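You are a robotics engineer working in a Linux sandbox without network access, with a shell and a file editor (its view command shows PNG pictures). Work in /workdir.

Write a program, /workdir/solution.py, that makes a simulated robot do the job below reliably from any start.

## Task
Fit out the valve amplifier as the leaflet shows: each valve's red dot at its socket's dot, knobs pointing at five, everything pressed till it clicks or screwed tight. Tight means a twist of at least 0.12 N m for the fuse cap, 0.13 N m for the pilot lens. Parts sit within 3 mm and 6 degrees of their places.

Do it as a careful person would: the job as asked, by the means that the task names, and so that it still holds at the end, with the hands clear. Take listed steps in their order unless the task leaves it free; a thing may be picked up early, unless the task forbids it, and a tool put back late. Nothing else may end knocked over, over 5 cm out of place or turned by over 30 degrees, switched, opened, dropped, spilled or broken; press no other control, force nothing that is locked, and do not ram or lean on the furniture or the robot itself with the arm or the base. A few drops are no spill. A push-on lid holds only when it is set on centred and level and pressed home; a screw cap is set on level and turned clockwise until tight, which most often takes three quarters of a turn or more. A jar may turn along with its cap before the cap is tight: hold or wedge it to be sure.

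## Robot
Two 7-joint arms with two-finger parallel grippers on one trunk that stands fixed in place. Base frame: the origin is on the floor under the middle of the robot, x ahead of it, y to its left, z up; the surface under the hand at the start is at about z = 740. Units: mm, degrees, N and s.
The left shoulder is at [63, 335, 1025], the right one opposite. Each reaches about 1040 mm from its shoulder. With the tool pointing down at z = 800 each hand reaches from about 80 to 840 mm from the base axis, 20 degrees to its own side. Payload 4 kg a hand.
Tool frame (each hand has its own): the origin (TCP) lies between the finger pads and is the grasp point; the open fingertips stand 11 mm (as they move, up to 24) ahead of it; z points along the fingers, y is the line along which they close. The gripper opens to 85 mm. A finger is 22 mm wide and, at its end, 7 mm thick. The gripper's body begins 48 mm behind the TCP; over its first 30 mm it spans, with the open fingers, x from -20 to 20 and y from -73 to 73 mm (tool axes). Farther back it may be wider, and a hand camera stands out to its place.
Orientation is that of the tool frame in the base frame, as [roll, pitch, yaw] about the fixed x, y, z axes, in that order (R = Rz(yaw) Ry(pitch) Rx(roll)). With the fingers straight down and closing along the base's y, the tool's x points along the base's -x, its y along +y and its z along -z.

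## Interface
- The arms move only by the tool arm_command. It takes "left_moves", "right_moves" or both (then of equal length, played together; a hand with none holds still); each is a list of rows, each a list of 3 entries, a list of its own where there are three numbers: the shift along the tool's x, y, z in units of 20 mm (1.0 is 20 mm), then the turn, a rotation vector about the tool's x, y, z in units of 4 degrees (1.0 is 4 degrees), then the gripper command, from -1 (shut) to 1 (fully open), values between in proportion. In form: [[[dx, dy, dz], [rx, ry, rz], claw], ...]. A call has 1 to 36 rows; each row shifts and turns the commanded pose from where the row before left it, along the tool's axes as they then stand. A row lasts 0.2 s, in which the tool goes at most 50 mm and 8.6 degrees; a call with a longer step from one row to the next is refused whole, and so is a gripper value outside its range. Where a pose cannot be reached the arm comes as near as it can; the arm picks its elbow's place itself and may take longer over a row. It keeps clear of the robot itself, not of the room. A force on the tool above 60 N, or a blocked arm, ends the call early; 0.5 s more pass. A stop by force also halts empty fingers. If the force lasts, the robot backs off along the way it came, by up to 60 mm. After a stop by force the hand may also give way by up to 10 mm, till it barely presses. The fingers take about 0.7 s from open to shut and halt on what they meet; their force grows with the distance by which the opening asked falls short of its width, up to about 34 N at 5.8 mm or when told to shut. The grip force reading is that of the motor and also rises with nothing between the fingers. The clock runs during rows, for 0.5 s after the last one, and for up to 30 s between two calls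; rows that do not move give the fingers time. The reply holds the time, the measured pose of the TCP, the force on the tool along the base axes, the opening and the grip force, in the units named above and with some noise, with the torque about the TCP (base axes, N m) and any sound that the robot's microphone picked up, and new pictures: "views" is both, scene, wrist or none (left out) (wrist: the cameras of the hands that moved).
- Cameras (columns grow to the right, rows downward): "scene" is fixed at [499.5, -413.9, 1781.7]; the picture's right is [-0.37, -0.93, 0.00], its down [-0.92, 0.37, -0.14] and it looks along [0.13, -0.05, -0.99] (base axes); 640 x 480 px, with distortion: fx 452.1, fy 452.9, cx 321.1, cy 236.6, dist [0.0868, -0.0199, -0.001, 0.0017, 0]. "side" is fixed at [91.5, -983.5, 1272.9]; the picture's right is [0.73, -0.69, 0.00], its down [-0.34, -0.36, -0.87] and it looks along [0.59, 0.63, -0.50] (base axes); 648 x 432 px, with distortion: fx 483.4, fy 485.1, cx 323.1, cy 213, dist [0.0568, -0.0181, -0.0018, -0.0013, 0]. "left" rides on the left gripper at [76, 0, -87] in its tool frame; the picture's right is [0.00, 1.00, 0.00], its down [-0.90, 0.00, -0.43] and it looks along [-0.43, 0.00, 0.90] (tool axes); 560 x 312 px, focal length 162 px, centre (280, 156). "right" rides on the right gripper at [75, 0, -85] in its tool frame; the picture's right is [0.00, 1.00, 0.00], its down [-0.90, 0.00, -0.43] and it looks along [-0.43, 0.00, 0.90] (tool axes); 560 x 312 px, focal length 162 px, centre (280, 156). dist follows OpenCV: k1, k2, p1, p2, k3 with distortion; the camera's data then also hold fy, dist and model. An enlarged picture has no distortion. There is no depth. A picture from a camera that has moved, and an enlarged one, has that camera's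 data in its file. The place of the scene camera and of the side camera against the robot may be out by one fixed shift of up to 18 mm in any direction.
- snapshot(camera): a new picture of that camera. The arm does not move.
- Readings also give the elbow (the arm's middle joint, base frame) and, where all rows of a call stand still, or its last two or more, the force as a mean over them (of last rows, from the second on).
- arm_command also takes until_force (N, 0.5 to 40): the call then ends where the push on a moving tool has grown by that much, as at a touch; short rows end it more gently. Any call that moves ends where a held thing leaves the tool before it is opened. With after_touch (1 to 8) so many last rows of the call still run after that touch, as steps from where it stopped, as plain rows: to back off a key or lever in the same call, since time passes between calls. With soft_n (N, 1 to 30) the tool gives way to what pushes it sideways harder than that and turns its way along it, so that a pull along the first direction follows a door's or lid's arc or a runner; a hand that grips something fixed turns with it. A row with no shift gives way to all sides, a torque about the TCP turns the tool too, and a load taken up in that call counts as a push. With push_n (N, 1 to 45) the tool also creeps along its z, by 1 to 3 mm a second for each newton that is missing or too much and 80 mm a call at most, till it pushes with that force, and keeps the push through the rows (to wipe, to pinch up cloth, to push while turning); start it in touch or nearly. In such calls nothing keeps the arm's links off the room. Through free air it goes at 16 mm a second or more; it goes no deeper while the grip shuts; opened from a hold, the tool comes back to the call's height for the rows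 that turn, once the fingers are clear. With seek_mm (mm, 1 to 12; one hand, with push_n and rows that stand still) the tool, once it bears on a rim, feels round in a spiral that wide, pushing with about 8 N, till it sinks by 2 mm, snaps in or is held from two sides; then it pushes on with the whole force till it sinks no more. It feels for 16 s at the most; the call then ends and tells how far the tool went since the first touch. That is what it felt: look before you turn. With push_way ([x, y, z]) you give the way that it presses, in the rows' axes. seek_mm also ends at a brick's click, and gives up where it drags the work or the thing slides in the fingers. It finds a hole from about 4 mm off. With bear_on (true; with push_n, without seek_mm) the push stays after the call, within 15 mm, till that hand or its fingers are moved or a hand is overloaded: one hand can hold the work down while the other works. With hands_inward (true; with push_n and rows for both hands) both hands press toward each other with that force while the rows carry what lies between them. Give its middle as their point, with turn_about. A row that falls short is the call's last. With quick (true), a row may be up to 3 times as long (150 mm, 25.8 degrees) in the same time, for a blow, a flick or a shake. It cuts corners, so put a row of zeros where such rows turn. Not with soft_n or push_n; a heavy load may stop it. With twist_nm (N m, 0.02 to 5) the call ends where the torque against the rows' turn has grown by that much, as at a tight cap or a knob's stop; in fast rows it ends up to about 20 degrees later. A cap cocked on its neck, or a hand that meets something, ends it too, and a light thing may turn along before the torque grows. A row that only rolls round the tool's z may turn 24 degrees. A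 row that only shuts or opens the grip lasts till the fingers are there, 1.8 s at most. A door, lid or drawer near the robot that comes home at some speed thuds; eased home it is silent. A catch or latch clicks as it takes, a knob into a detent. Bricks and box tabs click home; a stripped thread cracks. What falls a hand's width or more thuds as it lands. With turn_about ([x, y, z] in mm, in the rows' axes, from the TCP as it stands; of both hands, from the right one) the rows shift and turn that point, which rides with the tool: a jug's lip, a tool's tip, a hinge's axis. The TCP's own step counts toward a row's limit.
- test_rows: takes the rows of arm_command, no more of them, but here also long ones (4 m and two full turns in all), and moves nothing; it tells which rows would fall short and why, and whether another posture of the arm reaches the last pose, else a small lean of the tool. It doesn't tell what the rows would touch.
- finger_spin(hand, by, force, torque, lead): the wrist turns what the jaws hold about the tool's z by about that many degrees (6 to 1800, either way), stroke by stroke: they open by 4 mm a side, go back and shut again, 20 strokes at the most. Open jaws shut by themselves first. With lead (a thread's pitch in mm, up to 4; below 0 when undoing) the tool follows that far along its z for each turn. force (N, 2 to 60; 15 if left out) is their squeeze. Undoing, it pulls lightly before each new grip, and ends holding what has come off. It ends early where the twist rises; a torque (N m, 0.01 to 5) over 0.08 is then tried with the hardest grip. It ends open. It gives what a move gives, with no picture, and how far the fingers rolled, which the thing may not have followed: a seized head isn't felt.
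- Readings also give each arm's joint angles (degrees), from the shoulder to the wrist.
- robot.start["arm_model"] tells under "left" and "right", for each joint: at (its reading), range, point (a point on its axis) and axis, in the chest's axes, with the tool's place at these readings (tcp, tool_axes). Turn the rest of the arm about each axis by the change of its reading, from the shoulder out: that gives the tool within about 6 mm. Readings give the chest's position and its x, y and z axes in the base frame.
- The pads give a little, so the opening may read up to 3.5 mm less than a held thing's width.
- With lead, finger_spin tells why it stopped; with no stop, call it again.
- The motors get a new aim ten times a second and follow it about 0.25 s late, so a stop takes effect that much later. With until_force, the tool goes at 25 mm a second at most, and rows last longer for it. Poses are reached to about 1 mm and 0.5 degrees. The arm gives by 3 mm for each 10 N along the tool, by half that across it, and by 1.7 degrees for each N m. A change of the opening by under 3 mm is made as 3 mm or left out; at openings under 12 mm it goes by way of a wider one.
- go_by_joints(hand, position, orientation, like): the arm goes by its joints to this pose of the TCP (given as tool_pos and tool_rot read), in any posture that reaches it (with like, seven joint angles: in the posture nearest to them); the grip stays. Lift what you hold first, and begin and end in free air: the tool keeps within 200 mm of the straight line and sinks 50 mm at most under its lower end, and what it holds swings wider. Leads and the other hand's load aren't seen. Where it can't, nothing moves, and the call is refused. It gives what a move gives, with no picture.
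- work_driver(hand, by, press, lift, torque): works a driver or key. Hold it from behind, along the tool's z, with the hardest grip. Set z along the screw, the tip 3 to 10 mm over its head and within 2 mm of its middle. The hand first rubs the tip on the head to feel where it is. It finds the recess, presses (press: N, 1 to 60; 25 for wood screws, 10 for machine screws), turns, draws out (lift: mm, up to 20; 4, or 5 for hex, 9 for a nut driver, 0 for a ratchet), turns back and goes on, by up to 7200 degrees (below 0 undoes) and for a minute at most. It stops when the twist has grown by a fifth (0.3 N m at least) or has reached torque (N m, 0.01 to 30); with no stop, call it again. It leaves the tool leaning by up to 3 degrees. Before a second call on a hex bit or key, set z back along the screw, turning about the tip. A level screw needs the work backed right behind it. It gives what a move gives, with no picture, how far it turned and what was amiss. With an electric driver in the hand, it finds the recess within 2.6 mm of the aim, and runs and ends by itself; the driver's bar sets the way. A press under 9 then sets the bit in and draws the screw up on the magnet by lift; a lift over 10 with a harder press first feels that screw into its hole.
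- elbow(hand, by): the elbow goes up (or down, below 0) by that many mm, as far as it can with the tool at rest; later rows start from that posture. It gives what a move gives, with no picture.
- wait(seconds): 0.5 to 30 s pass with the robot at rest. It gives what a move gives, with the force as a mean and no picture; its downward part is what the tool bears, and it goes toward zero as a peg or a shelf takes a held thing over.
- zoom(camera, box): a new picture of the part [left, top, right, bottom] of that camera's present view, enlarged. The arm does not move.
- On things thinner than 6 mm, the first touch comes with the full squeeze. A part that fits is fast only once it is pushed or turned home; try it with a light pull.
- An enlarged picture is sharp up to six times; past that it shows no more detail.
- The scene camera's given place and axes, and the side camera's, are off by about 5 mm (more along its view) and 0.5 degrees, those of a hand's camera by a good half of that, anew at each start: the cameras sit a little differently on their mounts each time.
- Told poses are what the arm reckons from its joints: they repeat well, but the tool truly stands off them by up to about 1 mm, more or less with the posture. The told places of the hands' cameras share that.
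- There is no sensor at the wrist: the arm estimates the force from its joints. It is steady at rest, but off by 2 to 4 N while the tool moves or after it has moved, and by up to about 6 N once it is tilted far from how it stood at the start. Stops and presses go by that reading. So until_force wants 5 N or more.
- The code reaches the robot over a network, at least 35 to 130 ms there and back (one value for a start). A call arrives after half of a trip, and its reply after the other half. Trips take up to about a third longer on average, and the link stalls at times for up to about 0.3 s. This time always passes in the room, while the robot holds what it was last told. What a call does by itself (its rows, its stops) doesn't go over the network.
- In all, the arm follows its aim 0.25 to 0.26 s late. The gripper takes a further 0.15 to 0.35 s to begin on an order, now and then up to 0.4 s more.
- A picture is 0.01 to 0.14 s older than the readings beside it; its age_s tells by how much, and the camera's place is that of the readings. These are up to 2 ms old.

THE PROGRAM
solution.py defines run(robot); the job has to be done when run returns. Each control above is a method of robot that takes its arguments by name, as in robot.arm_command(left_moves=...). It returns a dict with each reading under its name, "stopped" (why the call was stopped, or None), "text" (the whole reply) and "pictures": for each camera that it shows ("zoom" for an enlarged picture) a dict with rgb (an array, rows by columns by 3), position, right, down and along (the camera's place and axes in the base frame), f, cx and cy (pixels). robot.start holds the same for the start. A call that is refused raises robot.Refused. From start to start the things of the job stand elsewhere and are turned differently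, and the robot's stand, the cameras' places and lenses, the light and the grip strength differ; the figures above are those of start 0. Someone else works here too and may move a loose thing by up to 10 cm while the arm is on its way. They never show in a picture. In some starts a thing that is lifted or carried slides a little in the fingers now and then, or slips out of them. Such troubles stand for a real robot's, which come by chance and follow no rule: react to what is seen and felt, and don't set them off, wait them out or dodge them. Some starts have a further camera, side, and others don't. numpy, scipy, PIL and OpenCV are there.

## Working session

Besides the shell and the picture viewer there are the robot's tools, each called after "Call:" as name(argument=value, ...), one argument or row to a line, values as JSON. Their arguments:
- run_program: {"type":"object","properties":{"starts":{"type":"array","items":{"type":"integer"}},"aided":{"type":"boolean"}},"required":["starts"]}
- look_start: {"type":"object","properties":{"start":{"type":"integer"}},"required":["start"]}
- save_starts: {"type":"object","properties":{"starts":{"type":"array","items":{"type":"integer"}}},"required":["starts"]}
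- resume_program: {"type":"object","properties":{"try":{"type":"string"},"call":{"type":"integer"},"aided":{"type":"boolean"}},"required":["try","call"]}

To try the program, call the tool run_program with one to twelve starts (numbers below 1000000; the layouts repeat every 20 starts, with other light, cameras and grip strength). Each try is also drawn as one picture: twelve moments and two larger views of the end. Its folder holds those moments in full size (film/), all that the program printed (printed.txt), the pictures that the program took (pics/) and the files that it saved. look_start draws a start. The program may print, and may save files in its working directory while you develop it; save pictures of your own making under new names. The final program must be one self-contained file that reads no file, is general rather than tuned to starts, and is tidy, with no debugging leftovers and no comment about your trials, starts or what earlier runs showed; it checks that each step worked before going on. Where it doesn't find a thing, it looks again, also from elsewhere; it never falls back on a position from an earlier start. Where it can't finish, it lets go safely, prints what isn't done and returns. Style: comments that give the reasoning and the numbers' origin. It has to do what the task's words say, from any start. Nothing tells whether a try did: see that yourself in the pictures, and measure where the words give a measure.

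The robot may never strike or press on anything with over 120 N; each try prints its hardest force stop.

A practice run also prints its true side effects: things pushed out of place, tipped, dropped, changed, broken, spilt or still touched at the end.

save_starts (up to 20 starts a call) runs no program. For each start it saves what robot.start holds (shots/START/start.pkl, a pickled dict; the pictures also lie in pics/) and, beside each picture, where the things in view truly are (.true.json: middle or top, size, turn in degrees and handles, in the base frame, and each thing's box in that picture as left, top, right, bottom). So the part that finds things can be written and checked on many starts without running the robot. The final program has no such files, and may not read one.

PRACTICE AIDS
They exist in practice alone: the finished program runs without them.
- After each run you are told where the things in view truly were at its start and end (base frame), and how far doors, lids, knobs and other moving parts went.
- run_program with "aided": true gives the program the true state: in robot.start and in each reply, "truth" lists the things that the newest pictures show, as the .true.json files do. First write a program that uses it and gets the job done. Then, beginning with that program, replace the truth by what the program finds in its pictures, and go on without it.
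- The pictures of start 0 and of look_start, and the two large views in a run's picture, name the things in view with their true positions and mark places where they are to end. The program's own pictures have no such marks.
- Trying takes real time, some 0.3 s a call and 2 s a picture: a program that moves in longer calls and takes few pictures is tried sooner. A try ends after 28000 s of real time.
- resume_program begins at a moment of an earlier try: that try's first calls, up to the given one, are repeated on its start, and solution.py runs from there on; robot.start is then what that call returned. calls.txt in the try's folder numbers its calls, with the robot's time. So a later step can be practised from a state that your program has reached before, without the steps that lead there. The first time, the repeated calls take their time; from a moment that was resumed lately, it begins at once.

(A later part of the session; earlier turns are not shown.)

```bash
cd /workdir; sed -n 1,520p solution.py
```

```text
"""Fits out the valve amplifier with the right arm, in the leaflet's order.

Every thing is a small model of convex solids. The same models are matched to the hand camera's
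pictures, tell what hides what, and make a height map that the hand is kept above.
Units: mm, degrees, N.
"""
import collections
import contextlib
import functools
import itertools

import cv2
import numpy as np
from scipy import ndimage
from scipy.optimize import least_squares
from scipy.spatial.transform import Rotation


UP = np.array([0.0, 0.0, 1.0])


class Trouble(Exception):
    """A step did not work; the caller looks again and tries once more."""

    def __init__(self, text, *lost):
        super().__init__(text)
        self.lost = lost  # the things that may no longer be where they were


def vec(*values):
    return np.array(values, float)


def unit(v):
    return v / (np.linalg.norm(v, axis=-1, keepdims=True) + 1e-12)


def ramp(x, low, high):
    return np.clip((x - low) / (high - low), 0, 1)


def turn(axis, degrees):
    return Rotation.from_rotvec(unit(np.asarray(axis, float)) * np.radians(degrees)).as_matrix()


def level(azimuth):
    """The level unit vector (or vectors) with this azimuth."""
    a = np.radians(azimuth)
    return np.stack([np.cos(a), np.sin(a), 0 * a], -1)


def azimuth_of(v):
    return np.degrees(np.arctan2(v[1], v[0]))


def wrap(degrees, about=0.0):
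    return (degrees - about + 180) % 360 - 180 + about


def angle_between(a, b):
    return np.degrees(np.arccos(np.clip(unit(a) @ unit(b), -1, 1)))


def grid(*ranges):
    """All combinations of the given values, one to a row."""
    return np.stack(np.meshgrid(*ranges, indexing="ij"), -1).reshape(-1, len(ranges)).astype(float)


def attitude(heading, pitch=0.0, roll=0.0):
    """The tool's axes. With pitch and roll zero the fingers point down and the camera is on the
    side of `heading`. Pitch swings the fingers toward that side and keeps the closing line level;
    roll tips the closing line."""
    angles = np.stack(np.broadcast_arrays(heading, roll, np.negative(pitch)), -1)
    turnings = Rotation.from_euler("ZXY", angles.reshape(-1, 3), degrees=True).as_matrix()
    return turnings.reshape(*angles.shape, 3) * [1, -1, -1]


def angles_of(axes):
    """Heading, pitch and roll: the inverse of attitude()."""
    heading = azimuth_of(axes[:, 1]) + 90
    roll = -np.degrees(np.arcsin(np.clip(axes[2, 1], -1, 1)))
    fingers = (turn(UP, heading) @ turn([1, 0, 0], roll)).T @ axes[:, 2]
    return vec(wrap(heading), np.degrees(np.arctan2(fingers[0], -fingers[2])), roll)


# ---------------------------------------------------------------- shapes

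COLOURS = ("grey", "smoky", "bright", "pale", "black", "white", "red", "green", "brown", "pine", "gold", "glint")
# Seen at a slant, these only mirror or let through what is around them.
SHINY = ("grey", "smoky", "bright", "pale", "black", "brown")


def spread(length, step):
    """Fractions at the middles of equal pieces of about `step`."""
    n = max(1, round(length / step))
    return (np.arange(n) + 0.5) / n


class Solid:
    """A convex stack of polygons, with sample points on its skin and its edges. The colours are
    those of the bottom, of each band and of the top; None where the look can't be foretold."""

    def __init__(self, rings, colours, step, clear=False):
        self.corners, self.colours, self.clear = np.concatenate(rings), colours, clear
        n = len(rings[0])
        lid = unit(rings[-1].mean(0) - rings[0].mean(0))
        # The bottom and the top are bands that shrink to a point.
        rings = [0 * rings[0] + rings[0].mean(0), *rings, 0 * rings[-1] + rings[-1].mean(0)]
        normals, offsets, skin, edges = [], [], [], []
        for band, (low, high) in enumerate(zip(rings, rings[1:])):
            low2, high2 = np.roll(low, -1, 0), np.roll(high, -1, 0)
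            cap = band in (0, len(colours) - 1)
            normals.append(np.tile(lid if band else -lid, (n, 1)) if cap else unit(np.cross(high2 - low, high - low2)))
            offsets.append(np.sum(normals[-1] * low, 1))
            rise = spread(np.linalg.norm(high - low, axis=1).mean(), step)[:, None]
            for i in range(n):
                face, up = band * n + i, high[i] - low[i]
                across = spread(max(np.linalg.norm(low2[i] - low[i]), np.linalg.norm(high2[i] - high[i])), step)
                da, db = (low2[i] - low[i]) / len(across), (high2[i] - high[i]) / len(across)
                for s in across * len(across):
                    a, b = low[i] + s * da, high[i] + s * db
                    area = np.linalg.norm(np.cross(da + rise * (db - da), b - a), axis=1) / len(rise)
                    skin.append(np.c_[a + rise * (b - a), area, 0 * area + face, 0 * area + band])
                    edges += [[*a, *da, face, face - n]] if band else []
                if not cap:
                    edges += [[*(low[i] + t * up), *up / len(rise), face, band * n + (i - 1) % n] for t in rise]
        self.normals, self.offsets = np.concatenate(normals), np.concatenate(offsets)
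        self.skin, self.edges = np.concatenate(skin), np.array(edges)
        self.faces = self.edges[:, 6:].astype(int)
        self.sharp = np.prod(self.normals[self.faces], 1).sum(1) < 0.8
        self.planes = np.c_[self.normals, self.offsets][n - 1:1 - n]

    def crossing(self, points, ways):
        """Where the lines point + t * way enter and leave; they miss where that is out of order."""
        slope = ways @ self.planes[:, :3].T
        t = (self.planes[:, 3] - points @ self.planes[:, :3].T) / np.where(np.abs(slope) < 1e-9, 1e-9, slope)
        return np.where(slope <= -1e-9, t, -1e9).max(1), np.where(slope > -1e-9, t, 1e9).min(1)


def lathe(outline, colours, at=(0, 0), clear=False):
    """A round solid from (height, radius) pairs."""
    rings = [level(np.arange(20) * 18.0) * radius + [*at, height] for height, radius in outline]
    return Solid(rings, colours, np.clip(outline[0][1] / 3.5, 1.5, 8), clear)


def drum(low, high, radius, side=None, top=None, bottom=None, **how):
    return lathe([(low, radius), (high, radius)], (bottom, side, top), **how)


def prism(polygon, zs, side=None, top=None, step=8.0):
    return Solid([np.c_[polygon, [z] * len(polygon)] for z in zs], (None, side, top), step)


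def block(xs, ys, zs, side=None, top=None, step=8.0):
    (x0, x1), (y0, y1) = sorted(xs), sorted(ys)
    return prism([(x0, y0), (x1, y0), (x1, y1), (x0, y1)], zs, side, top, step)


class Shape:
    """Solids in a frame of their own: the origin is the middle of the foot, z the upright axis."""

    def __init__(self, name, *solids, turned=True, droop=0.0, dot=None):
        self.name, self.solids = name, solids
        self.turned = turned  # it looks the same from all round
        self.droop = droop  # lying, its top end is lower by this angle
        self.dot = dot  # radius and height of a valve's red dot on its side
        corners = np.concatenate([s.corners for s in solids])
        self.length = corners[:, 2].max()
        self.radius = np.linalg.norm(corners[:, :2], axis=1).max()
        self.size = np.linalg.norm(corners - UP * self.length / 2, axis=1).max()
        self.hull = np.concatenate([s.edges[:, :3] for s in solids] + [s.skin[:, :3] for s in solids])

    def hides(self, points, eye, own=False):
        ways = unit(eye - points)
        hidden = np.zeros(len(points), bool)
        for solid in self.solids:
            if not (own and solid.clear):
                enter, leave = solid.crossing(points, ways)
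                hidden |= (leave > np.maximum(enter, 0) + 1.5) & (enter < np.linalg.norm(eye - points, axis=1))
        return hidden

    def seen_from(self, eye):
        """The skin (point, colour, weight) and the edges (point, way across, weight) in sight. A
        band weighs as the root of its apparent area, so that small marks have a say too."""
        skin, edges = [np.zeros((0, 5))], []
        for solid in self.solids:
            slant = np.sum(solid.normals[solid.skin[:, 4].astype(int)] * unit(eye - solid.skin[:, :3]), 1)
            for band, colour in enumerate(solid.colours):
                area = solid.skin[:, 3] * slant * (ramp(slant, 0.45, 0.8) if colour in SHINY else 1)
                chosen = np.flatnonzero((solid.skin[:, 5] == band) & (area > 0)) if colour else []
                if len(chosen):
                    chosen = chosen[~self.hides(solid.skin[chosen, :3], eye, True)]
                    weight = area[chosen] / np.sqrt(area[chosen].sum() + 20)
                    skin.append(np.c_[solid.skin[chosen, :3], np.full(len(chosen), COLOURS.index(colour)), weight])
            one, other = (solid.normals @ eye > solid.offsets)[solid.faces].T
            shown = solid.edges[(one != other) | (one & solid.sharp & (not solid.clear))]
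            across = np.cross(shown[:, 3:6], unit(eye - shown[:, :3]))
            edges.append(np.c_[shown[:, :3], unit(across), np.linalg.norm(across, axis=1)])
        edges = np.concatenate(edges)
        return np.concatenate(skin), edges[~self.hides(edges[:, :3], eye, True)]


class Thing:
    """A shape at a place. The x axis points to a valve's dot, or along a knob's pointer."""

    def __init__(self, shape, foot, axes):
        self.shape, self.foot, self.axes = shape, foot, axes
        self.score, self.checked = 0.0, False  # how well it matches, and whether that was seen from close by
        self.upset = False  # it has fallen or been knocked, and may rest any way up

    @property
    def middle(self):
        return self.at(UP * self.shape.length / 2)

    @property
    def top(self):
        return self.at(UP * self.shape.length)

    @property
    def standing(self):
        return self.axes[2, 2] > 0.7

    @property
    def inverted(self):
        return self.axes[2, 2] < -0.7

    @property
    def yaw(self):
        return azimuth_of(self.axes[:, 0])

    def at(self, local):
        return self.foot + local @ self.axes.T

    def local(self, points):
        return (points - self.foot) @ self.axes

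    def moved(self, shift, turning=np.eye(3)):
        return Thing(self.shape, self.middle + shift + turning @ (self.foot - self.middle), turning @ self.axes)

    def contains(self, points):
        return any((self.local(points) @ s.planes[:, :3].T < s.planes[:, 3]).all(1).any() for s in self.shape.solids)

    def hides(self, points, eye):
        ways = unit(points - eye)
        near = np.linalg.norm(np.cross(ways, self.middle - eye), axis=1) < self.shape.size
        if near.any():
            near[near] = self.shape.hides(self.local(points[near]), self.local(eye))
        return near


# ---------------------------------------------------------------- the kit
# Sizes were measured on enlarged pictures of the parts, to about half a millimetre.


def valve(name, base, radius, length, micas, droop, dot):
    """Pins and base, clear glass, gold rods up to the grey anode between two mica discs, a mirrored dome."""
    start, shoulder = base[-1].corners[:, 2].max(), length - 0.55 * radius
    dome = [(shoulder + 0.55 * radius * np.sin(a), radius * np.cos(a)) for a in (0, 0.45, 0.9, 1.35)]
    return Shape(name, *base, drum(start, shoulder, radius, clear=True), drum(start + 1, micas[0] - 1.5, 2.8, "gold"),
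                 drum(*micas, 0.68 * radius, "smoky"), *[drum(h - 0.5, h + 0.5, radius - 2.2, "glint") for h in micas],
                 lathe(dome, (None, None, "grey", "bright", "grey")), droop=droop, dot=dot)


RECTIFIER = valve("rectifier valve", [drum(0, 12, 9.5), drum(12, 31, 16.5, "brown")], 14.5, 86, (41.5, 70.5), 3.5,
                  (16.5, 22))
POWER = valve("power valve", [drum(0, 12, 9.5), drum(12, 31, 16.5, "black")], 15.5, 100, (41.5, 83.5), 2, (16.5, 22))
PREAMP = valve("preamp valve", [drum(0, 7, 6.2, bottom="smoky")], 10.5, 56, (16.8, 44.3), 1, (10.5, 28.8))
CAN = Shape("shield can", drum(0, 56, 14.5, "bright", "bright", "black"))
BULB = Shape("pilot bulb", drum(0, 10, 4.4),
             lathe([(10, 4.4), (15, 5.3), (20, 5.2), (23.5, 3.7), (25, 1.5)], (None, *["white"] * 5)))
FUSE = Shape("fuse", drum(0, 6, 3.1, "bright", None, "pale"), drum(6, 26, 3, clear=True),
             drum(26, 32, 3.1, "bright", "pale"))
LENS = Shape("pilot lens", drum(0, 12, 9.5, "grey"), lathe([(12, 9.5), (25, 9.5), (29, 5.5)], (None, *["green"] * 3)))
CAP = Shape("fuse cap", drum(0, 20.5, 9.7, "black", "black", "black"))
POINTER = [(-13.6, -5), (-2.5, -5.75), (17.5, -1.2), (17.5, 1.2), (-2.5, 5.75), (-13.6, 5)]
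KNOB = Shape("knob", drum(0, 13, 11.1, "red", "red", "red"), prism(POINTER, (13, 21), "red", "red", 2),
             block((0, 16.4), (-0.9, 0.9), (21, 21.2), None, "white", 1.5), turned=False)
RACK = Shape("valve rack", block((-91, 91), (-56, 56), (0, 22), None, "pine"), turned=False)
STAND = Shape("rail stand", block((-40.5, 40.5), (-63, 63), (0, 20), None, "pine"), turned=False)
FUSE_BLOCK = Shape("fuse block", block((-48.5, 48.5), (-20, 20), (0, 16), None, "pine", 5), turned=False)


def rod(start, end):
    """A piece of a rail's chromed tube, in its x-z plane."""
    slope = np.degrees(np.arctan2(end[0] - start[0], end[1] - start[1]))
    ring = level(np.arange(20) * 18.0) @ turn([0, 1, 0], slope).T * 4
    return Solid([ring + (x, 0, z) for x, z in (start, end)], (None, "bright", None), 3)


# A rail's x axis lies along its bar. Its bends have a radius of 16.
ARCH = [(-48, 120), (-45.9, 128), (-40, 133.9), (-32, 136), (32, 136), (40, 133.9), (45.9, 128), (48, 120)]
RAIL = Shape("guard rail", *[drum(0, 120, 4, "bright", at=(x, 0)) for x in (-48, 48)],
             *map(rod, ARCH, ARCH[1:]), turned=False)

PLATE = 53.5  # the chassis plate above the bench
# Places on the plate, from its middle: x to the rear, y to the left.
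OCTAL_SOCKETS = [(55, 47), (55, -4), (55, -55)]
NOVAL_SOCKETS = [(-6, 20), (-6, -32), (-6, -84)]
SOCKET_DOTS = np.array([(x - 25.5, y, 0) for x, y in OCTAL_SOCKETS] + [(x - 20, y, 0) for x, y in NOVAL_SOCKETS])
FUSE_HOLDER, PILOT_HOLDER = (-12, 100), (-62, 100)
SHAFTS = [(-65, 30), (-65, -35), (-65, -100)]
RAIL_PLACES = [(0, -167), (0, 167)]  # the far one first, or the near one would be in its way
CHASSIS = Shape("chassis", block((-95, 95), (-180, 180), (-PLATE, 0), step=40),
                block((27, 88), (82, 154), (0, 62), step=40), block((30, 88), (-154, -92), (0, 56), step=40),
                *[drum(0, 12.8, 16.5, at=p) for p in OCTAL_SOCKETS], *[drum(0, 14.3, 12, at=p) for p in NOVAL_SOCKETS],
                drum(0, 8, 11, at=FUSE_HOLDER), drum(0, 8.5, 11, at=PILOT_HOLDER),
                *[drum(0, 15, 5, at=p) for p in SHAFTS])
# The ledge behind the chassis and the leaflet on it, in the chassis' frame.
LEDGE = Shape("ledge", block((128, 250), (-700, 700), (-PLATE, 30), step=200),
              block((145, 250), (-230, 220), (30, 200), step=200))


# ---------------------------------------------------------------- pictures


class Camera:
    """What is learnt about the hand camera at the start: how it truly sits on its mount (a shift,
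    and a turn in hundredths of a radian, along its own axes) and what it shows for neutral grey."""

    def __init__(self):
        self.error = np.zeros(6)
        self.neutral = vec(150, 150, 150)


class Picture:
    def __init__(self, data, camera, hand=None):
        self.rgb, self.f = data["rgb"], data["f"]
        self.centre = vec(data["cx"], data["cy"]) - 0.5  # array indices count from a pixel's middle
        self.told_eye = np.array(data["position"], float)
        self.told_axes = Rotation.from_matrix(np.c_[data["right"], data["down"], data["along"]]).as_matrix()
        self.camera, self.hand, self.layers = camera, hand, None
        self.correct(camera.error)
        self.grain = np.clip((self.eye[2] - 760) / max(-self.axes[2, 2], 0.5) / self.f, 0.1, 2)  # mm to a pixel

    def correct(self, error):
        self.eye = self.told_eye + self.told_axes @ error[:3]
        self.axes = self.told_axes @ Rotation.from_rotvec(error[3:] / 100).as_matrix()

    def pixels(self, points):
        q = (points - self.eye) @ self.axes
        return (self.f * q[..., :2] / np.maximum(q[..., 2:], 1) + self.centre).astype(np.float32)

    def on_level(self, pixels, z):
        ways = np.c_[(pixels - self.centre) / self.f, np.ones(len(pixels))] @ self.axes.T
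        return self.eye + ways * (z - self.eye[2]) / ways[:, 2:]

    def holds(self, points, border=2):
        pixels = self.pixels(points)
        return np.all((pixels > border) & (pixels < vec(*self.rgb.shape[1::-1]) - 1 - border), -1)

    def shows(self, points, others=()):
        shown = self.holds(points)
        for thing in [*others, self.hand] if self.hand else others:
            shown[shown] = ~thing.hides(points[shown], self.eye)
        return shown

    def prepare(self):
        """Lightness and two colour ratios as logarithms, which shade and exposure hardly change;
        from them, how well each pixel fits each of COLOURS, from -1 to 1."""
        if self.layers is not None:
            return
        rgb = cv2.GaussianBlur(self.rgb.astype(np.float32), (0, 0), 0.7)
        s = np.log((rgb + 3) / self.camera.neutral).astype(np.float32)
        unclipped = 1 - ramp(rgb.min(2), 205, 235)
        light, a, b = s.mean(2), (s[..., 0] - s[..., 1]) * unclipped, (s[..., 2] - s[..., 1]) * unclipped
        grey, pale = 1 - ramp(np.hypot(a, b), 0.06, 0.125), 1 - ramp(np.hypot(a, b), 0.16, 0.32)
        self.tone = np.dstack([light, a, b])
        red = ramp(a + 1.5 * np.minimum(b, 0), 0.22, 0.42)  # a valve's dot speaks neither for it nor against
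        self.layers = 2 * np.concatenate([
            grey + red / 2,
            grey * ramp(light, -1.35, -1.05) * (1 - ramp(light, -0.1, 0.3)) + red / 2,
            grey * ramp(light, -0.6, -0.25) + red / 2,
            pale * ramp(light, -0.8, -0.5),
            (1 - ramp(np.hypot(a - 0.03, b + 0.03), 0.09, 0.15)) * (1 - ramp(light, -0.75, -0.45)),
            pale * ramp(light, -0.35, -0.05),
            red,
            ramp(-a, 0.2, 0.5),
            ramp(a, 0.3, 0.4) * (1 - ramp(a + 1.5 * b, 0.3, 0.5)) * ramp(b, -0.6, -0.45),
            ramp(-a - b, 0.055, 0.1) * (1 - ramp(a, 0.28, 0.36)) * ramp(a, 0.07, 0.12),
            ramp(-b, 0.04, 0.14),
            ramp(light - cv2.GaussianBlur(light, (0, 0), 2.5 / self.grain), 0.02, 0.15)]).astype(np.float32) - 1

    def likeness(self, points, colours):
        self.prepare()
        pixels = self.pixels(points).reshape(-1, points.shape[-2], 2)
        pixels[..., 1] = np.clip(pixels[..., 1], 0, len(self.rgb) - 1) + colours * len(self.rgb)
        return cv2.remap(self.layers, pixels, None, cv2.INTER_LINEAR).reshape(points.shape[:-1])

    def tones(self, points):
        self.prepare()
        pixels = self.pixels(points).reshape(-1, points.shape[-2], 2)
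        tones = cv2.remap(self.tone, pixels, None, cv2.INTER_LINEAR, borderMode=cv2.BORDER_REPLICATE)
        return tones.reshape(points.shape)


class Sight:
    """What one picture should show of a thing, and how well it does."""

    def __init__(self, thing, picture, others):
        self.picture = picture
        skin, edges = thing.shape.seen_from(thing.local(picture.eye))
        self.skin = skin[picture.shows(thing.at(skin[:, :3]), others)]
        self.edges = edges[picture.shows(thing.at(edges[:, :3]), others)]
        self.share = self.skin[:, 4].sum() / (skin[:, 4].sum() + 1e-9) if len(self.edges) else 0.0
        self.pixel = np.linalg.norm(thing.middle - picture.eye) / picture.f

    def scores(self, feet, axes, blur):
        """For each trial pose: the colours' fit (-1 to 1) plus the contrast across the edges (0 to 1)."""
        def placed(local):
            return feet[:, None] + local @ axes.transpose(0, 2, 1)

        colours = self.picture.likeness(placed(self.skin[:, :3]), self.skin[:, 3])
        reach = self.edges[:, 3:6] * max(self.pixel, blur)
        one, other = (self.picture.tones(placed(self.edges[:, :3] + side * reach)) for side in (1, -1))
        contrast = np.tanh(np.linalg.norm((one - other) * np.float32([1.5, 4, 4]), axis=-1))
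        return np.average(colours, 1, self.skin[:, 4]) + np.average(contrast, 1, self.edges[:, 6])

    def score(self, thing):
        return self.scores(thing.foot[None], thing.axes[None], 0)[0] if self.share else -1.0


def freedoms_of(thing, height=False):
    """The ways in which a thing at rest can be off: rows of a shift and a turn."""
    rows = [0, 1] + [2] * height
    if not thing.standing or not thing.shape.turned:
        rows.append(5)
    return np.eye(6)[rows]


def fit(thing, pictures, others=(), freedoms=None, step=2.0, finest=0.12):
    """The thing, moved to where it matches the pictures best: a pattern search with shrinking
    steps. A turn counts by how far it moves the thing's ends."""
    freedoms = freedoms_of(thing) if freedoms is None else freedoms
    pattern = grid(*[(0, -1, 1)] * len(freedoms)) @ freedoms
    sights = None
    for _ in range(40):
        if sights is None:
            sights = [s for s in (Sight(thing, p, others) for p in pictures) if s.share > 0.15]
        if not sights:
            thing = thing.moved(0)
            thing.score = -1.0
            break
        turnings = Rotation.from_rotvec(pattern[:, 3:] * step / thing.shape.size).as_matrix()
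        feet = thing.middle + pattern[:, :3] * step + turnings @ (thing.foot - thing.middle)
        axes = turnings @ thing.axes
        scores = np.average([s.scores(feet, axes, 0.6 * step) for s in sights], 0, [s.share for s in sights])
        best = int(np.argmax(scores))
        thing = Thing(thing.shape, feet[best], axes[best])
        thing.score = scores[best]
        if best == 0:
            if step <= finest * 1.1:
                break
            step /= 2
            sights = None if 0.4 < step <= 0.8 else sights
    return thing


def prominence(thing, pictures, others):
    """How much better the thing matches where it is than a little to either side. Unlike the score
    itself, that stays low on a patch that merely has its colour."""
    sights = [s for s in (Sight(thing, p, others) for p in pictures) if s.share > 0.15]
    feet = thing.foot + np.r_[[0 * UP], 6 * level(np.arange(0, 360, 45))]
    scores = np.mean([s.scores(feet, thing.axes[None], 0) for s in sights], 0) if sights else np.zeros(2)
    return scores[0] - scores[1:].mean()


def with_dot(part, pictures, others=()):
    """The standing valve, turned so that its x axis points to its red dots: one on the dome at two
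    thirds of the glass' radius, one on its side. None if neither shows."""
    shape, around = part.shape, level(np.arange(360.0))
    glass = np.linalg.norm(shape.solids[-1].corners[0, :2])
    dots = [(0.66 * glass, shape.length - 0.13 * glass, 0.42, 0.91), (*shape.dot, 1.0, 0.0)]
    found = np.zeros(3)
    for picture in pictures:
        for radius, height, outward, upward in dots:
            middles = part.at(around * radius + UP * height)
            slant = np.sum((around * outward + UP * upward) @ part.axes.T * unit(picture.eye - middles), 1)
            along = (UP * outward - around * upward) @ part.axes.T
            strips = middles[:, None] + np.linspace(-3, 3, 7)[:, None] * along[:, None]
            red = (picture.likeness(strips, np.full(7, COLOURS.index("red"))).mean(1) + 1) / 2
            red = red * picture.shows(middles, others)
            peak = np.argmax(red * (slant > 0.3))
            if slant[peak] > 0.3 and red[peak] > 0.5 and red[peak] - red[[peak - 70, peak - 290]].max() > 0.35:
                near = around @ around[peak] > np.cos(5.5 / radius)  # a dot is 7 mm wide
                found += unit(red[near] @ around[near]) * (slant[peak] * radius) ** 2
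    if not found.any():
        return None
    return part.moved(0, turn(part.axes[:, 2], azimuth_of(found)))


def centred(valve, picture):
    """The standing valve, shifted and leant across the line of sight till its two long sides lie
    on edges that mirror each other. A dot's bearing is only as good as that: 0.2 mm make a degree."""
    shape, eye, step = valve.shape, valve.local(picture.eye), 0.125
    toward, dome = unit(eye * [1, 1, 0]), shape.solids[-1].corners[0]
    across, heights = np.cross(UP, toward), np.arange(15, dome[2])
    radii = np.where(heights < 31, shape.dot[0], dome[0])[:, None]
    near = np.minimum(radii / np.linalg.norm(eye[:2]), 1)
    edges = []
    for side in (-1, 1):
        outline = radii * (toward * near + side * across * np.sqrt(1 - near ** 2)) + np.outer(heights, UP)
        band = valve.at(outline[:, None] + np.outer(np.arange(-48, 49) * step, across))
        tones = ndimage.uniform_filter1d(picture.tones(band), 5, 0)
        edge = np.tanh(np.linalg.norm(ndimage.gaussian_filter1d(tones, 1.5, 1, order=1) * [70, 140, 140], axis=-1))
        edges.append(edge - ndimage.uniform_filter1d(edge, 20, 1))
    shifts, outward = np.arange(-30, 31)[:, None], np.arange(-14, 9)
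    mirrored = np.sum(edges[0][:, 48 + shifts - outward] * edges[1][:, 48 + shifts + outward], -1)
    trials = grid(np.arange(-16, 17), np.arange(-24, 25))
    lines = np.clip(np.rint(trials[:, :1] + trials[:, 1:] * heights / shape.length).astype(int) + 30, 0, 60)
    shift, lean = trials[mirrored[np.arange(len(heights)), lines].sum(1).argmax()] * step
    return Thing(shape, valve.at(across * shift), valve.axes @ turn(toward, -np.degrees(lean / shape.length)))


def top_likeness(part, picture):
    """How much the end of a can or the cap that faces the camera speaks for the top being the closed
    one. The can's lid mirrors the bench round a small dark hole, and its open end is dark all over;
    the cap's hollow is three times as dark as its rim."""
    top = part.local(picture.eye)[2] > part.shape.length / 2
    rings = [UP * part.shape.length * top + level(np.arange(0, 360, 15)) * r for r in (2, 8.5 + (part.shape is CAN))]
    middle, rim = (np.median(picture.tones(part.at(ring))[:, 0]) for ring in rings)
```

```bash
cd /workdir; sed -n 520,1000p solution.py
```

```text
    middle, rim = (np.median(picture.tones(part.at(ring))[:, 0]) for ring in rings)
    return (2 * rim - middle if part.shape is CAN else middle - rim + 0.45) * (1 if top else -1)


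# ---------------------------------------------------------------- what stands where

HOLDERS = {RACK: 1, STAND: 1, FUSE_BLOCK: 1}
KIT = {RECTIFIER: 1, POWER: 2, PREAMP: 3, CAN: 3, LENS: 1, KNOB: 3, CAP: 1, BULB: 1, FUSE: 1, RAIL: 2}
BIG_VALVES = [RECTIFIER, POWER]
SMALL_PARTS = [shape for shape in KIT if shape is not RAIL]  # these can be picked up however they have fallen
SEARCH_ORDER = [[RACK], [STAND], [FUSE_BLOCK], [LENS], [KNOB], [CAN], BIG_VALVES, [PREAMP], [CAP], [BULB], [FUSE]]
# Holes in the holders: x, y and the height at which a part's foot rests in them.
HOLES = {RACK: [(BIG_VALVES, x, y, 8) for x in (-60, 0, 60) for y in (-28, 28)]
         + [([PREAMP], x, y, 14) for x in (-60, 0, 60) for y in (-28, 28)],
         FUSE_BLOCK: [([FUSE], x, 0, 4) for x in (-30, 30)], STAND: []}
MAP_CORNER, MAP_SIZE = vec(150, -1100), np.array([850, 1300])  # the right arm's part of the bench
MAP_CELLS = grid(*[np.arange(0, n, 2) for n in MAP_SIZE]) + MAP_CORNER + 0.5
LEAST_SCORE = 0.55  # true matches score 0.7 to 1.6


def upright(shape, foot, yaw=0.0):
    return Thing(shape, foot, turn(UP, yaw))


def resting(shape, under, axes):
    """In this attitude, with its middle over the point `under` and its lowest point level with that."""
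    low = (shape.hull - UP * shape.length / 2) @ axes[2]
    return Thing(shape, under - UP * low.min() - axes[:, 2] * shape.length / 2, axes)


def lying(shape, under, azimuth):
    """On its side, with its top toward the azimuth."""
    return resting(shape, under, turn(UP, azimuth) @ turn([0, 1, 0], 90 + shape.droop))


def rests_of(shape):
    """The ways in which a part can come to rest, each with the yaws that make a difference. A knob's
    are the faces of its convex hull. The fuse and the cap have the same outline either way up."""
    knob_faces = [(79, 180), (90, 62), (90, -62), (90, 117), (90, -117), (126, 78), (126, -78)]
    sides = [(90 + shape.droop, 0)] if shape.turned else knob_faces
    ways = [(0, 0), *[(180, 0)] * (shape not in (FUSE, CAP)), *sides]
    return [[turn(UP, yaw) @ turn([0, 1, 0], tilt) @ turn(UP, spin)
             for yaw in ([0] if shape.turned and tilt % 180 == 0 else range(0, 360, 12))] for tilt, spin in ways]


def covers(thing, points, border=0.0):
    """Which of the points lie over or under the thing."""
    outline = cv2.convexHull(thing.at(thing.shape.hull)[:, :2].astype(np.float32))[:, 0]
    outward = unit((np.roll(outline, -1, 0) - outline) @ [[0, -1], [1, 0]])
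    covered = np.linalg.norm(points[:, :2] - thing.middle[:2], axis=1) < thing.shape.size + border
    covered[covered] = (points[covered, :2] @ outward.T - np.sum(outward * outline, 1)).max(1) < border
    return covered


def overlap(one, other):
    """Whether two findings claim the same space. A part may stand in a holder or lie on it."""
    small, large = sorted((one, other), key=lambda t: t.shape.size)
    if {one.shape, other.shape} == {STAND, RAIL}:
        return False
    if large.shape in HOLDERS and small.shape not in HOLDERS:
        low = small.foot[2] < large.foot[2] + 2 + small.shape.radius * (not small.standing)
        return low and covers(large, small.middle[None])[0]
    core = small.at(UP * np.linspace(0.25, 0.75, 3)[:, None] * small.shape.length)
    return covers(large, core, 0.6 * small.shape.radius * small.shape.turned).any()


def template(thing, count=40):
    """A few points of the thing as seen from above, and a ring of points just outside it."""
    skin, _ = thing.shape.seen_from(thing.local(thing.middle + 350 * UP))
    total = np.cumsum(skin[:, 4])
    skin = skin[np.searchsorted(total, spread(count, 1) * total[-1])]
    hull, ways = thing.at(thing.shape.hull), level(np.arange(16) * 22.5)
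    middle = thing.at(skin[:, :3]).mean(0)
    outside = middle + ways * (((hull - middle) @ ways.T).max(0) + 3)[:, None]
    return thing.at(skin[:, :3]), skin[:, 3], outside


def guesses(thing, yaws, spots, pictures, others, count):
    """Copies of the thing, which is given at the origin, on those spots and with those yaws at
    which its colours fit best."""
    inside, colours, outside = template(thing)
    core = np.argsort(np.linalg.norm(inside[:, :2], axis=1))[:12]
    main = np.bincount(colours[core].astype(int)).argmax()
    eyes = np.array([p.eye for p in pictures])
    slant = np.linalg.norm(spots[:, None, :2] - eyes[:, :2], axis=-1) / (eyes[:, 2] - spots[:, 2:])
    slant[~np.array([p.holds(spots + thing.middle, 12) for p in pictures]).T] = np.inf
    rows = [np.zeros((0, 5))]
    for i, picture in enumerate(pictures):
        mine = spots[(slant.argmin(1) == i) & np.isfinite(slant[:, i])]
        probe = np.r_[[[0, 0, 0]], level(np.arange(6) * 60.0) * min(thing.shape.radius / 2, 8)]
        probe += UP * inside[core, 2].mean()
        for part in np.array_split(mine, len(mine) // 20000 + 1) if len(mine) else []:
            part = part[picture.likeness(part[:, None] + probe, np.full(7, main)).mean(1) > -0.3]
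            part = part[picture.shows(part + probe[0], others)]
            for yaw in yaws if len(part) else []:
                turning = turn(UP, yaw).T
                within = picture.likeness(part[:, None] + inside @ turning, colours)
                beyond = picture.likeness(part[:, None] + outside @ turning, np.full(len(outside), main))
                score = within.mean(1) - 0.4 * beyond.mean(1)
                rows.append(np.c_[part, 0 * score + yaw, score][score > 0.35])
    rows, found = np.concatenate(rows), []
    while len(rows) and len(found) < count:
        best = rows[rows[:, 4].argmax()]
        turning = turn(UP, best[3])
        found.append(Thing(thing.shape, best[:3] + turning @ thing.foot, turning @ thing.axes))
        spacing = max(0.8 * thing.shape.radius, 0.3 * thing.shape.length, 6)
        apart = np.linalg.norm(rows[:, :2] - best[:2], axis=1) > spacing
        rows = rows[apart | (np.abs(wrap(rows[:, 3] - best[3])) > 50) & (not thing.standing or thing.shape in HOLDERS)]
    return found


def steepest_views(cells, pictures, limit):
    """Each picture with the cells that it looks down on more steeply than the others do, and than the
    limit (a sine)."""
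    slant = np.array([np.where(p.holds(cells), np.linalg.norm(unit(p.eye - cells)[:, :2], axis=1), 1)
                      for p in pictures])
    best = np.where(slant.min(0) < limit, slant.argmin(0), -1)
    return [(p, np.flatnonzero(best == i)) for i, p in enumerate(pictures) if np.sum(best == i) > 100]


class Bench:
    """The chassis, the things that are known to be round it, and whatever else is in the way."""

    def __init__(self, chassis):
        self.chassis, self.level = chassis, chassis.foot[2] - PLATE
        self.ledge = Thing(LEDGE, chassis.foot, chassis.axes)
        self.loose, self.fitted, self.mistaken = [], [], []
        self.clutter = np.zeros(MAP_SIZE // 2, bool)
        self.common = self.marks = None  # the bench's colours and the edges on it, as first seen

    def things(self, *but):
        return [t for t in [self.chassis, self.ledge, *self.loose, *self.fitted] if t not in but]

    def parts(self, *shapes):
        return [t for t in self.loose if t.shape in shapes]

    def missing(self, shape):
        return {**HOLDERS, **KIT}[shape] - sum(t.shape is shape for t in self.loose + self.fitted)

    def replace(self, old, new=None):
        self.loose = [t for t in self.loose if t is not old] + ([new] if new else [])

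    def free_spots(self, step, leftmost):
        spots = grid(np.arange(-470, 125, step), np.arange(-540, leftmost, step))
        spots = self.chassis.at(np.insert(spots, 2, -PLATE, 1))
        for thing in [self.chassis, *self.loose]:
            spots = spots[~covers(thing, spots)]
        return spots

    def refit(self, thing, pictures, step=2.0):
        """Fits the thing to the two pictures that look down on it most steeply."""
        pictures = [p for p in pictures if p.shows(np.array([thing.foot, thing.middle, thing.top])).all()]
        pictures.sort(key=lambda p: angle_between(p.eye - thing.middle, UP))
        return fit(thing, pictures[:2], self.things(thing, self.ledge), step=step, finest=0.25)

    def recognise(self, part, pictures):
        """The best reading of a part in close pictures. From afar the two big valves look alike, and
        what lies may have been taken end for end, or may be propped up on something."""
        shapes, others = BIG_VALVES if part.shape in BIG_VALVES else [part.shape], self.things(part, self.ledge)
        shapes = [s for s in shapes if s is part.shape or KIT[s] > sum(t.shape is s for t in self.fitted)]
        if part.standing:
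            readings = [fit(Thing(s, part.foot, part.axes), pictures, others) for s in shapes]
            # Only a view from the side shows a valve's height and its base.
            return max(readings, key=lambda t: Sight(t, pictures[-1], others).score(t) + 0.1 * (t.shape is part.shape))
        rough = part
        for _ in range(2):
            way, under = azimuth_of(rough.axes[:, 2]), self.ground(rough.middle[None])[0]
            trials = [lying(shape, under + level(way) * slide, way + flip + skew) for shape in shapes
                      for flip in (0, 180) for slide, skew in ((0, 0), (-8, 0), (8, 0), (0, -15), (0, 15))]
            rough = max((fit(t, pictures[:1], others, finest=0.5) for t in trials), key=lambda t: t.score)
            if rough.score > 1:
                break
        flat = fit(rough, pictures, others, step=1)
        propped = fit(flat, pictures, others, np.r_[freedoms_of(flat, True), [[0, 0, 0, *flat.axes[:, 1]]]])
        return propped if propped.score > flat.score + 0.15 and propped.middle[2] > flat.middle[2] + 2 else flat

    def ground(self, points):
        """The points, at the height of what a part would lie on there."""
        points = np.insert(points[:, :2], 2, self.level, 1)
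        for thing in [*self.parts(*HOLDERS), self.chassis]:
            points[covers(thing, points, -2), 2] = thing.at(thing.shape.solids[0].corners)[:, 2].max()
        return points

    def merit(self, reading, views, others):
        """Score and prominence, but less where little of the part is in sight, or where it would be sunk
        in something."""
        core = reading.middle + 0.6 * (reading.at(reading.shape.hull[::9]) - reading.middle) + 2 * UP
        sunk = core[:, 2].min() < self.level or any(t.contains(core) for t in [self.chassis, *self.fitted])
        hidden = np.mean([1 - Sight(reading, view, others).share for view in views])
        return reading.score + prominence(reading, views, others) - hidden - 2 * sunk

    def make_out(self, part, views):
        """The best reading of a part that may rest any way up, on anything, and only roughly there.
        The first view is from above and is seldom blocked, so it weighs most in the sifting."""
        shape, others, found = part.shape, self.things(part, self.ledge), []
        merit = functools.partial(self.merit, views=views, others=others)
        spots = self.ground(part.middle[:2] + grid(*[np.linspace(-1, 1, 17) * (14 + 0.4 * shape.size)] * 2))
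        spots = spots[views[0].shows(spots + UP * min(shape.radius, 10), [self.chassis, *self.fitted])]
        for attitudes in rests_of(shape) if len(spots) else []:
            trials = []
            for axes in attitudes:
                sights = [Sight(resting(shape, np.median(spots, 0), axes), view, []) for view in views]
                feet, scores = spots + resting(shape, 0 * UP, axes).foot, np.zeros(len(spots))
                for sight in [s for s in sights[:1] + sights if s.share]:
                    scores += sight.scores(feet, axes[None], min(2, shape.radius / 3))
                trials.append((np.max(scores), Thing(shape, feet[np.argmax(scores)], axes)))
            for _, trial in sorted(trials, key=lambda t: -t[0])[:2 + 4 * shape.turned]:
                found.append(fit(trial, views, others, freedoms_of(trial, True), min(4, shape.radius / 2), 1))
        if found:
            best = max(found, key=merit)
            flat = fit(resting(shape, self.ground(best.middle[None])[0], best.axes), views, others, step=1)
            freedoms = np.r_[np.eye(6)[:3], np.c_[np.zeros((3, 3)), best.axes.T][:3 - shape.turned]]
            free = fit(best, views, others, freedoms, finest=0.25)
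            found = [(merit(flat), flat), (merit(free) - 0.25, free)]
        if part.standing or shape.turned and not part.inverted:
            plain = self.recognise(part, views)  # it may be in a holder's hole, too
            found.append((merit(plain) + 0.1, plain))
        value, best = max(found, key=lambda f: f[0], default=(0, None))
        return best if value > 0.7 else None

    def candidates(self, shape, pictures, widely):
        # From 390 mm left of the chassis on lie the guitar's own knobs, which look like parts from afar.
        spots = self.free_spots(5 if shape in HOLDERS else 2.5, 540 if widely else 480 if shape in BIG_VALVES else 390)
        holes = [holder.at(vec(*place)) + vec(*off, 0) for holder in self.parts(*HOLDERS)
                 for shapes, *place in HOLES[holder.shape] if shape in shapes for off in grid(*[(-4, -2, 0, 2, 4)] * 2)]
        trials = [(upright(shape, 0 * UP), [0], np.array(holes), 1)] if holes else []
        if shape in HOLDERS:
            trials.append((upright(shape, 0 * UP), range(0, 180, 10), spots, 2))
        elif shape is not FUSE:
            trials.append((upright(shape, 0 * UP), [0] if shape.turned else range(0, 360, 20), spots, 1))
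        if shape.turned and (widely or shape not in (CAP, BULB, FUSE)):
            trials.append((lying(shape, 0 * UP, 0), range(0, 360, 15), spots, 2))
        others, count = self.things(self.ledge), self.missing(shape) + 5
        return [guess for thing, yaws, where, times in trials
                for guess in guesses(thing, yaws, where, pictures, others, times * count)]

    def search(self, pictures, widely=False):
        """Adds the best matches for the missing things. Large and plain ones go first, since a small
        part also matches a patch of a large one; the two big valves compete with each other."""
        for shapes in SEARCH_ORDER:
            found = [self.refit(t, pictures, 4.0 if shape in HOLDERS else 2.0)
                     for shape in shapes if self.missing(shape) > 0 for t in self.candidates(shape, pictures, widely)
                     if not any(m.shape is shape and m.standing == t.standing and overlap(t, m) for m in self.mistaken)]
            for thing in sorted(found, key=lambda t: -t.score):
                if thing.score < LEAST_SCORE or self.missing(thing.shape) < 1:
                    continue
                if any(overlap(thing, t) for t in self.loose):
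                    continue
                if thing.shape.dot and thing.standing and not with_dot(thing, pictures):
                    continue
                # The ledge is of nearly the same wood as the holders.
                if thing.shape in HOLDERS and covers(self.ledge, thing.at(thing.shape.hull), -18).any():
                    continue
                if thing.shape is STAND and self.missing(RAIL) > widely:
                    if not any(rail.score > 0 for rail in self.rails_in(thing, pictures)):
                        continue
                self.loose.append(thing)
            for stand in self.parts(STAND) if shapes == [STAND] else []:
                self.loose += self.rails_in(stand, pictures)[:self.missing(RAIL)]

    def rails_in(self, stand, pictures):
        """The rails in the stand that are not known yet, the best match first and those out of sight last."""
        rails = [self.refit(upright(RAIL, stand.at(vec(x, 0, 4)), stand.yaw + 90), pictures, 4.0) for x in (-24, 24)]
        rails = [r for r in rails if not -1 < r.score < LEAST_SCORE
                 and not any(overlap(r, t) for t in self.parts(RAIL))]
        return sorted(rails, key=lambda r: -r.score)

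    def gone(self, pictures, *but):
        """The known things that these pictures show plainly not to be where they were."""
        found = []
        for thing in self.parts(*HOLDERS, *KIT):
            sights = [Sight(thing, p, self.things(thing, self.ledge)) for p in pictures
                      if thing not in but and p.holds(thing.middle) and angle_between(p.eye - thing.middle, UP) < 45]
            plain = [s.picture for s in sights if s.share > 0.7]
            if plain:
                now = self.refit(thing, plain, 1.0)
                if -1 < now.score < LEAST_SCORE - 0.2 or np.linalg.norm(now.middle - thing.middle) > 4:
                    found.append(thing)
        return found

    def edges_in(self, pictures, border):
        """The cells of the bench, the plate and the holders that show an edge, but for those within
        `border` cells of a known thing or a holder's hole."""
        cells, (edges, bare) = self.ground(MAP_CELLS) + 3 * UP, np.zeros((2, len(MAP_CELLS)), bool)
        for picture, mine in steepest_views(cells, pictures, 0.75):
            picture.prepare()
            jumps = cv2.morphologyEx(picture.tone, cv2.MORPH_GRADIENT, np.ones((3, 3)))
            jumps = np.linalg.norm(jumps * [1, 2, 2], axis=-1)
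            jumps = jumps[tuple(np.int32(picture.pixels(cells[mine]) + 0.5).T[::-1])]
            edges[mine] = jumps > 0.12 + 2 * np.median(jumps)  # the median is the picture's grain
            bare[mine] = picture.shows(cells[mine], self.things())
        for holder in self.parts(RACK, FUSE_BLOCK):
            for shapes, *place in HOLES[holder.shape]:
                bare &= np.linalg.norm(MAP_CELLS - holder.at(vec(*place))[:2], axis=1) > 0.75 * shapes[0].radius
        return edges.reshape(MAP_SIZE // 2) & ndimage.minimum_filter(bare.reshape(MAP_SIZE // 2), 2 * border + 1)

    def novelties(self, shape, pictures, near):
        """Guesses at a part that has fallen: the patches of new edges, those first that are of its
        size and near the point."""
        edges = self.edges_in(pictures, 2) & ~self.marks
        labels, count = ndimage.label(ndimage.binary_dilation(edges, iterations=2))
        areas = ndimage.sum(edges, labels, np.arange(count) + 1)
        middles = 2 * np.reshape(ndimage.center_of_mass(edges, labels, np.arange(count) + 1), (-1, 2)) + MAP_CORNER
        costs = np.abs(np.log(areas / shape.size ** 1.5)) + np.linalg.norm(middles - near[:2], axis=1) / 150
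        return [upright(shape, self.ground(middles[i:i + 1])[0]) for i in np.argsort(costs) if areas[i] > 8]

    def map_clutter(self, pictures):
        """The bench and the mats are the common colours; any other patch is something standing there."""
        cells, views = np.insert(MAP_CELLS, 2, self.level + 12, 1), []
        for picture, mine in steepest_views(cells, pictures, 0.55):
            mine = mine[:len(mine) // 100 * 100]
            colour = picture.tones(cells[mine].reshape(-1, 100, 3)).reshape(-1, 3)[:, 1:]
            views.append((picture, mine, tuple(np.clip(colour * 50 + 50, 0, 99).astype(int).T)))
        if self.common is None:
            counts = np.zeros((100, 100))
            for picture, mine, (a, b) in views:
                np.add.at(counts, (a[::7], b[::7]), picture.shows(cells[mine[::7]], self.things()))
            self.common = ndimage.binary_dilation(counts > 0.002 * counts.sum(), iterations=2)
            self.marks = ndimage.binary_dilation(self.edges_in(pictures, 0), iterations=2)
        odd = self.clutter.ravel().copy()
        for picture, mine, bins in views:
            odd[mine] = ~self.common[bins]
            mine = mine[odd[mine]]
            odd[mine] = picture.shows(cells[mine], self.things())
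        for thing in [self.chassis, *self.loose]:  # the deep shade beside the chassis has colours of its own
            odd[odd] = ~covers(thing, cells[odd], 25 if thing is self.chassis else 4)
        self.clutter = ndimage.binary_opening(odd.reshape(self.clutter.shape), np.ones((3, 3)))


@functools.lru_cache(64)
def heights_of(thing):
    """For each solid of the thing: the map's cells under it and the height of its top there."""
    found = []
    for solid in thing.shape.solids:
        corners = thing.at(solid.corners)[:, :2] - MAP_CORNER
        low, high = np.clip([corners.min(0), corners.max(0) + 2], 0, MAP_SIZE).astype(int)
        cells = grid(np.arange(low[0], high[0]), np.arange(low[1], high[1]))
        enter, leave = solid.crossing(thing.local(np.insert(cells + MAP_CORNER, 2, 0, 1)), thing.axes[2:])
        found.append((tuple(cells[leave > enter].astype(int).T), leave[leave > enter]))
    return found


class Relief:
    """Heights above the bench in cells of 1 mm, grown sideways by each of MARGINS. What is above
    them is clear, and stays clear on the way straight up."""

    MARGINS = (1, 2, 3, 5, 10)

    def __init__(self, level_z, things=(), clutter=None):
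        self.level = float(level_z)
        heights = np.zeros(MAP_SIZE, np.uint8)
        if clutter is not None:
            heights[:] = 25 * np.kron(clutter, np.ones((2, 2), np.uint8))  # the guitar's knobs and their block
            heights[:, -150:] = 100  # the guitar
        for thing in things:
            for cells, top in heights_of(thing):
                heights[cells] = np.maximum(heights[cells], np.clip(np.ceil(top - level_z), 0, 255))
        discs = {m: cv2.getStructuringElement(cv2.MORPH_ELLIPSE, (2 * m + 1,) * 2) for m in self.MARGINS}
        self.grown = {m: cv2.dilate(heights, disc) for m, disc in discs.items()}

    def under(self, points, margin):
        cells = np.clip(np.rint(points[..., :2] - MAP_CORNER.astype(np.float32)).astype(np.int32), 0, MAP_SIZE - 1)
        return self.level + self.grown[margin][cells[..., 0], cells[..., 1]]

    def gaps(self, points, positions, axes, margin):
        """For each tool pose, how far the tool's points are above the grown relief."""
        frames = np.float32(np.concatenate([axes, (positions - [*MAP_CORNER, self.level])[..., None]], -1))
        points, gaps = np.float32(np.insert(points, 3, 1, 1).T), []
        for i in range(0, len(frames), 20):
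            x, y, z = frames[i:i + 20].transpose(1, 0, 2) @ points
            under = cv2.remap(self.grown[margin], y, x, cv2.INTER_NEAREST, borderMode=cv2.BORDER_REPLICATE)
            gaps += list((z - under).min(1))
        return np.array(gaps)

    def room(self, points, positions, axes):
        """For each tool pose, the widest margin (up to 5) that it keeps; 0 if it would touch."""
        room, clear = np.zeros(len(positions)), np.arange(len(positions))
        for margin in self.MARGINS[:-1]:
            clear = clear[self.gaps(points, positions[clear], axes[clear], margin) > 1 + 0.2 * margin]
            room[clear] = margin
        return room


# ---------------------------------------------------------------- the arm


def fingertip(width):
    """How far the fingertips stand ahead of the TCP: they swing on links 57 mm long."""
    return np.sqrt(57.15 ** 2 - (width / 2 - 5.5) ** 2) - 32.5


@functools.lru_cache(None)
def fingers(width):
    tip, solids = fingertip(width), []
    for side in (-1, 1):
        for half, thickness, back in ((11, 8, (0, 18)), (11, 11, (18, 28)), (12, 14, (28, 38)), (19.5, 14, (38, 62)),
                                      (13.5, 23, (40, 45)), (13.5, 31, (45, 62))):
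            solids.append(block((-half, half), (side * width / 2, side * (width / 2 + thickness)),
                                (tip - back[1], tip - back[0]), step=3 if half < 13 else 6))
    return Shape("fingers", *solids)


# The gripper's body, the wrist and the camera, in the tool's frame.
BODY = Shape("hand", block((-20, 20), (-66, 66), (-95, -48)), drum(-360, -78, 47),
             block((40, 100), (-26, 26), (-115, -72)))


@functools.lru_cache(None)
def hand_points(*widths):
    return np.concatenate([BODY.hull[::3]] + [fingers(round(w)).hull for w in widths])


class Arm:
    """The right arm. Rows are steps from the pose last asked for, so that pose is kept in `aim`."""

    def __init__(self, robot):
        self.robot, self.camera, self.clicked = robot, Camera(), False
        self.shunned = []  # poses at which a grip has failed
        self.read(robot.start)
        self.aim, self.opening = (self.position, self.axes), self.width
        self.first = Picture(robot.start["pictures"]["right"], self.camera)
        self.eye, self.eye_axes = (self.first.eye - self.position) @ self.axes, self.axes.T @ self.first.axes
        model, chest = robot.start["arm_model"]["right"], np.array(robot.start["chest position"])
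        base, shoulder, _, elbow, _, wrist, _ = np.array(model["point"])
        shoulder = vec(*base[:2], shoulder[2])
        self.shoulder = chest + shoulder @ np.array(robot.start["chest axes"])
        self.nimble = self.shoulder + vec(450, -150, -50)  # here the joints are in the middle of their ranges
        self.links = np.linalg.norm([elbow - shoulder, wrist - elbow, model["tcp"] - wrist], axis=1)

    def read(self, reply):
        self.position = np.array(reply["right_tool_pos"], float)
        self.axes = Rotation.from_euler("xyz", reply["right_tool_rot"], degrees=True).as_matrix()
        self.width, self.force = reply["right_width"], np.array(reply["right_force"])
        self.stopped, self.clock = reply["stopped"] or "", reply["clock"]
        self.elbow, self.joints = np.array(reply["right_elbow"]), reply["right_joint angles"]
        self.clicked |= "heard: snap" in reply["text"]
        return reply

    def wrist_joints(self, positions, axes):
        """Reach to spare, and about the last three joints' angles with the elbow up."""
        upper, fore, hand = self.links
        fingers_way = axes[..., 2]
        line = positions - hand * fingers_way - self.shoulder
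        distance = np.linalg.norm(line, axis=-1, keepdims=True)
        side = unit(np.cross(UP, line))
        bend = np.arccos(np.clip((distance ** 2 + fore ** 2 - upper ** 2) / (2 * distance * fore), -1, 1))
        forearm = unit(line) * np.cos(bend) + np.cross(side, unit(line)) * np.sin(bend)
        hinge = unit(np.cross(forearm, fingers_way))

        def angle(a, b, about):
            return np.degrees(np.arctan2(np.sum(np.cross(a, b) * about, -1), np.sum(a * b, -1)))

        spare = np.minimum(upper + fore - distance[..., 0], distance[..., 0] - 270)
        return (spare, angle(side, hinge, -forearm), angle(forearm, fingers_way, hinge),
                angle(hinge, -axes[..., 1], -fingers_way))

    def reaches(self, positions, axes, slack=1.0):
        """The limits are 175, 117 and 175 degrees; the arm picks its elbow itself, hence the margins.
        A nearly straight wrist has to whirl round at every sideways move: it is kept for full stretch."""
        spare, q5, q6, q7 = self.wrist_joints(positions, axes)
        bent = q6 > np.where((spare < 60 - 35 * slack) & (np.abs(q5) < 25 - 10 * slack), 6 + 2 * slack, 18 + 8 * slack)
        within = (np.abs(q5) < 125 - 15 * slack) & (q6 < 116 - 4 * slack) & (np.abs(q7) < 170 - 15 * slack)
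        return (spare > 5 * slack) & bent & within

    def is_at(self, position, axes):
        turned = np.degrees(Rotation.from_matrix(self.axes @ axes.T).magnitude())
        return np.linalg.norm(self.position - position) < 4 and turned < 2.3

    def send(self, rows, **options):
        claw = float(np.clip(self.opening / 42.5 - 1, -1, 1))
        self.read(self.robot.arm_command(right_moves=[[*row, claw] for row in rows], views="none", **options))
        if self.stopped or "push_n" in options:
            self.aim = self.position, self.axes

    def rest(self, rows=1, **options):
        self.send([[[0, 0, 0], [0, 0, 0]]] * rows, **options)

    def follow(self, poses, step=40.0, **options):
        """Goes through the poses in straight lines. Returns False if a stop ended that early."""
        rows, (position, axes) = [], self.aim
        for goal, goal_axes in poses:
```

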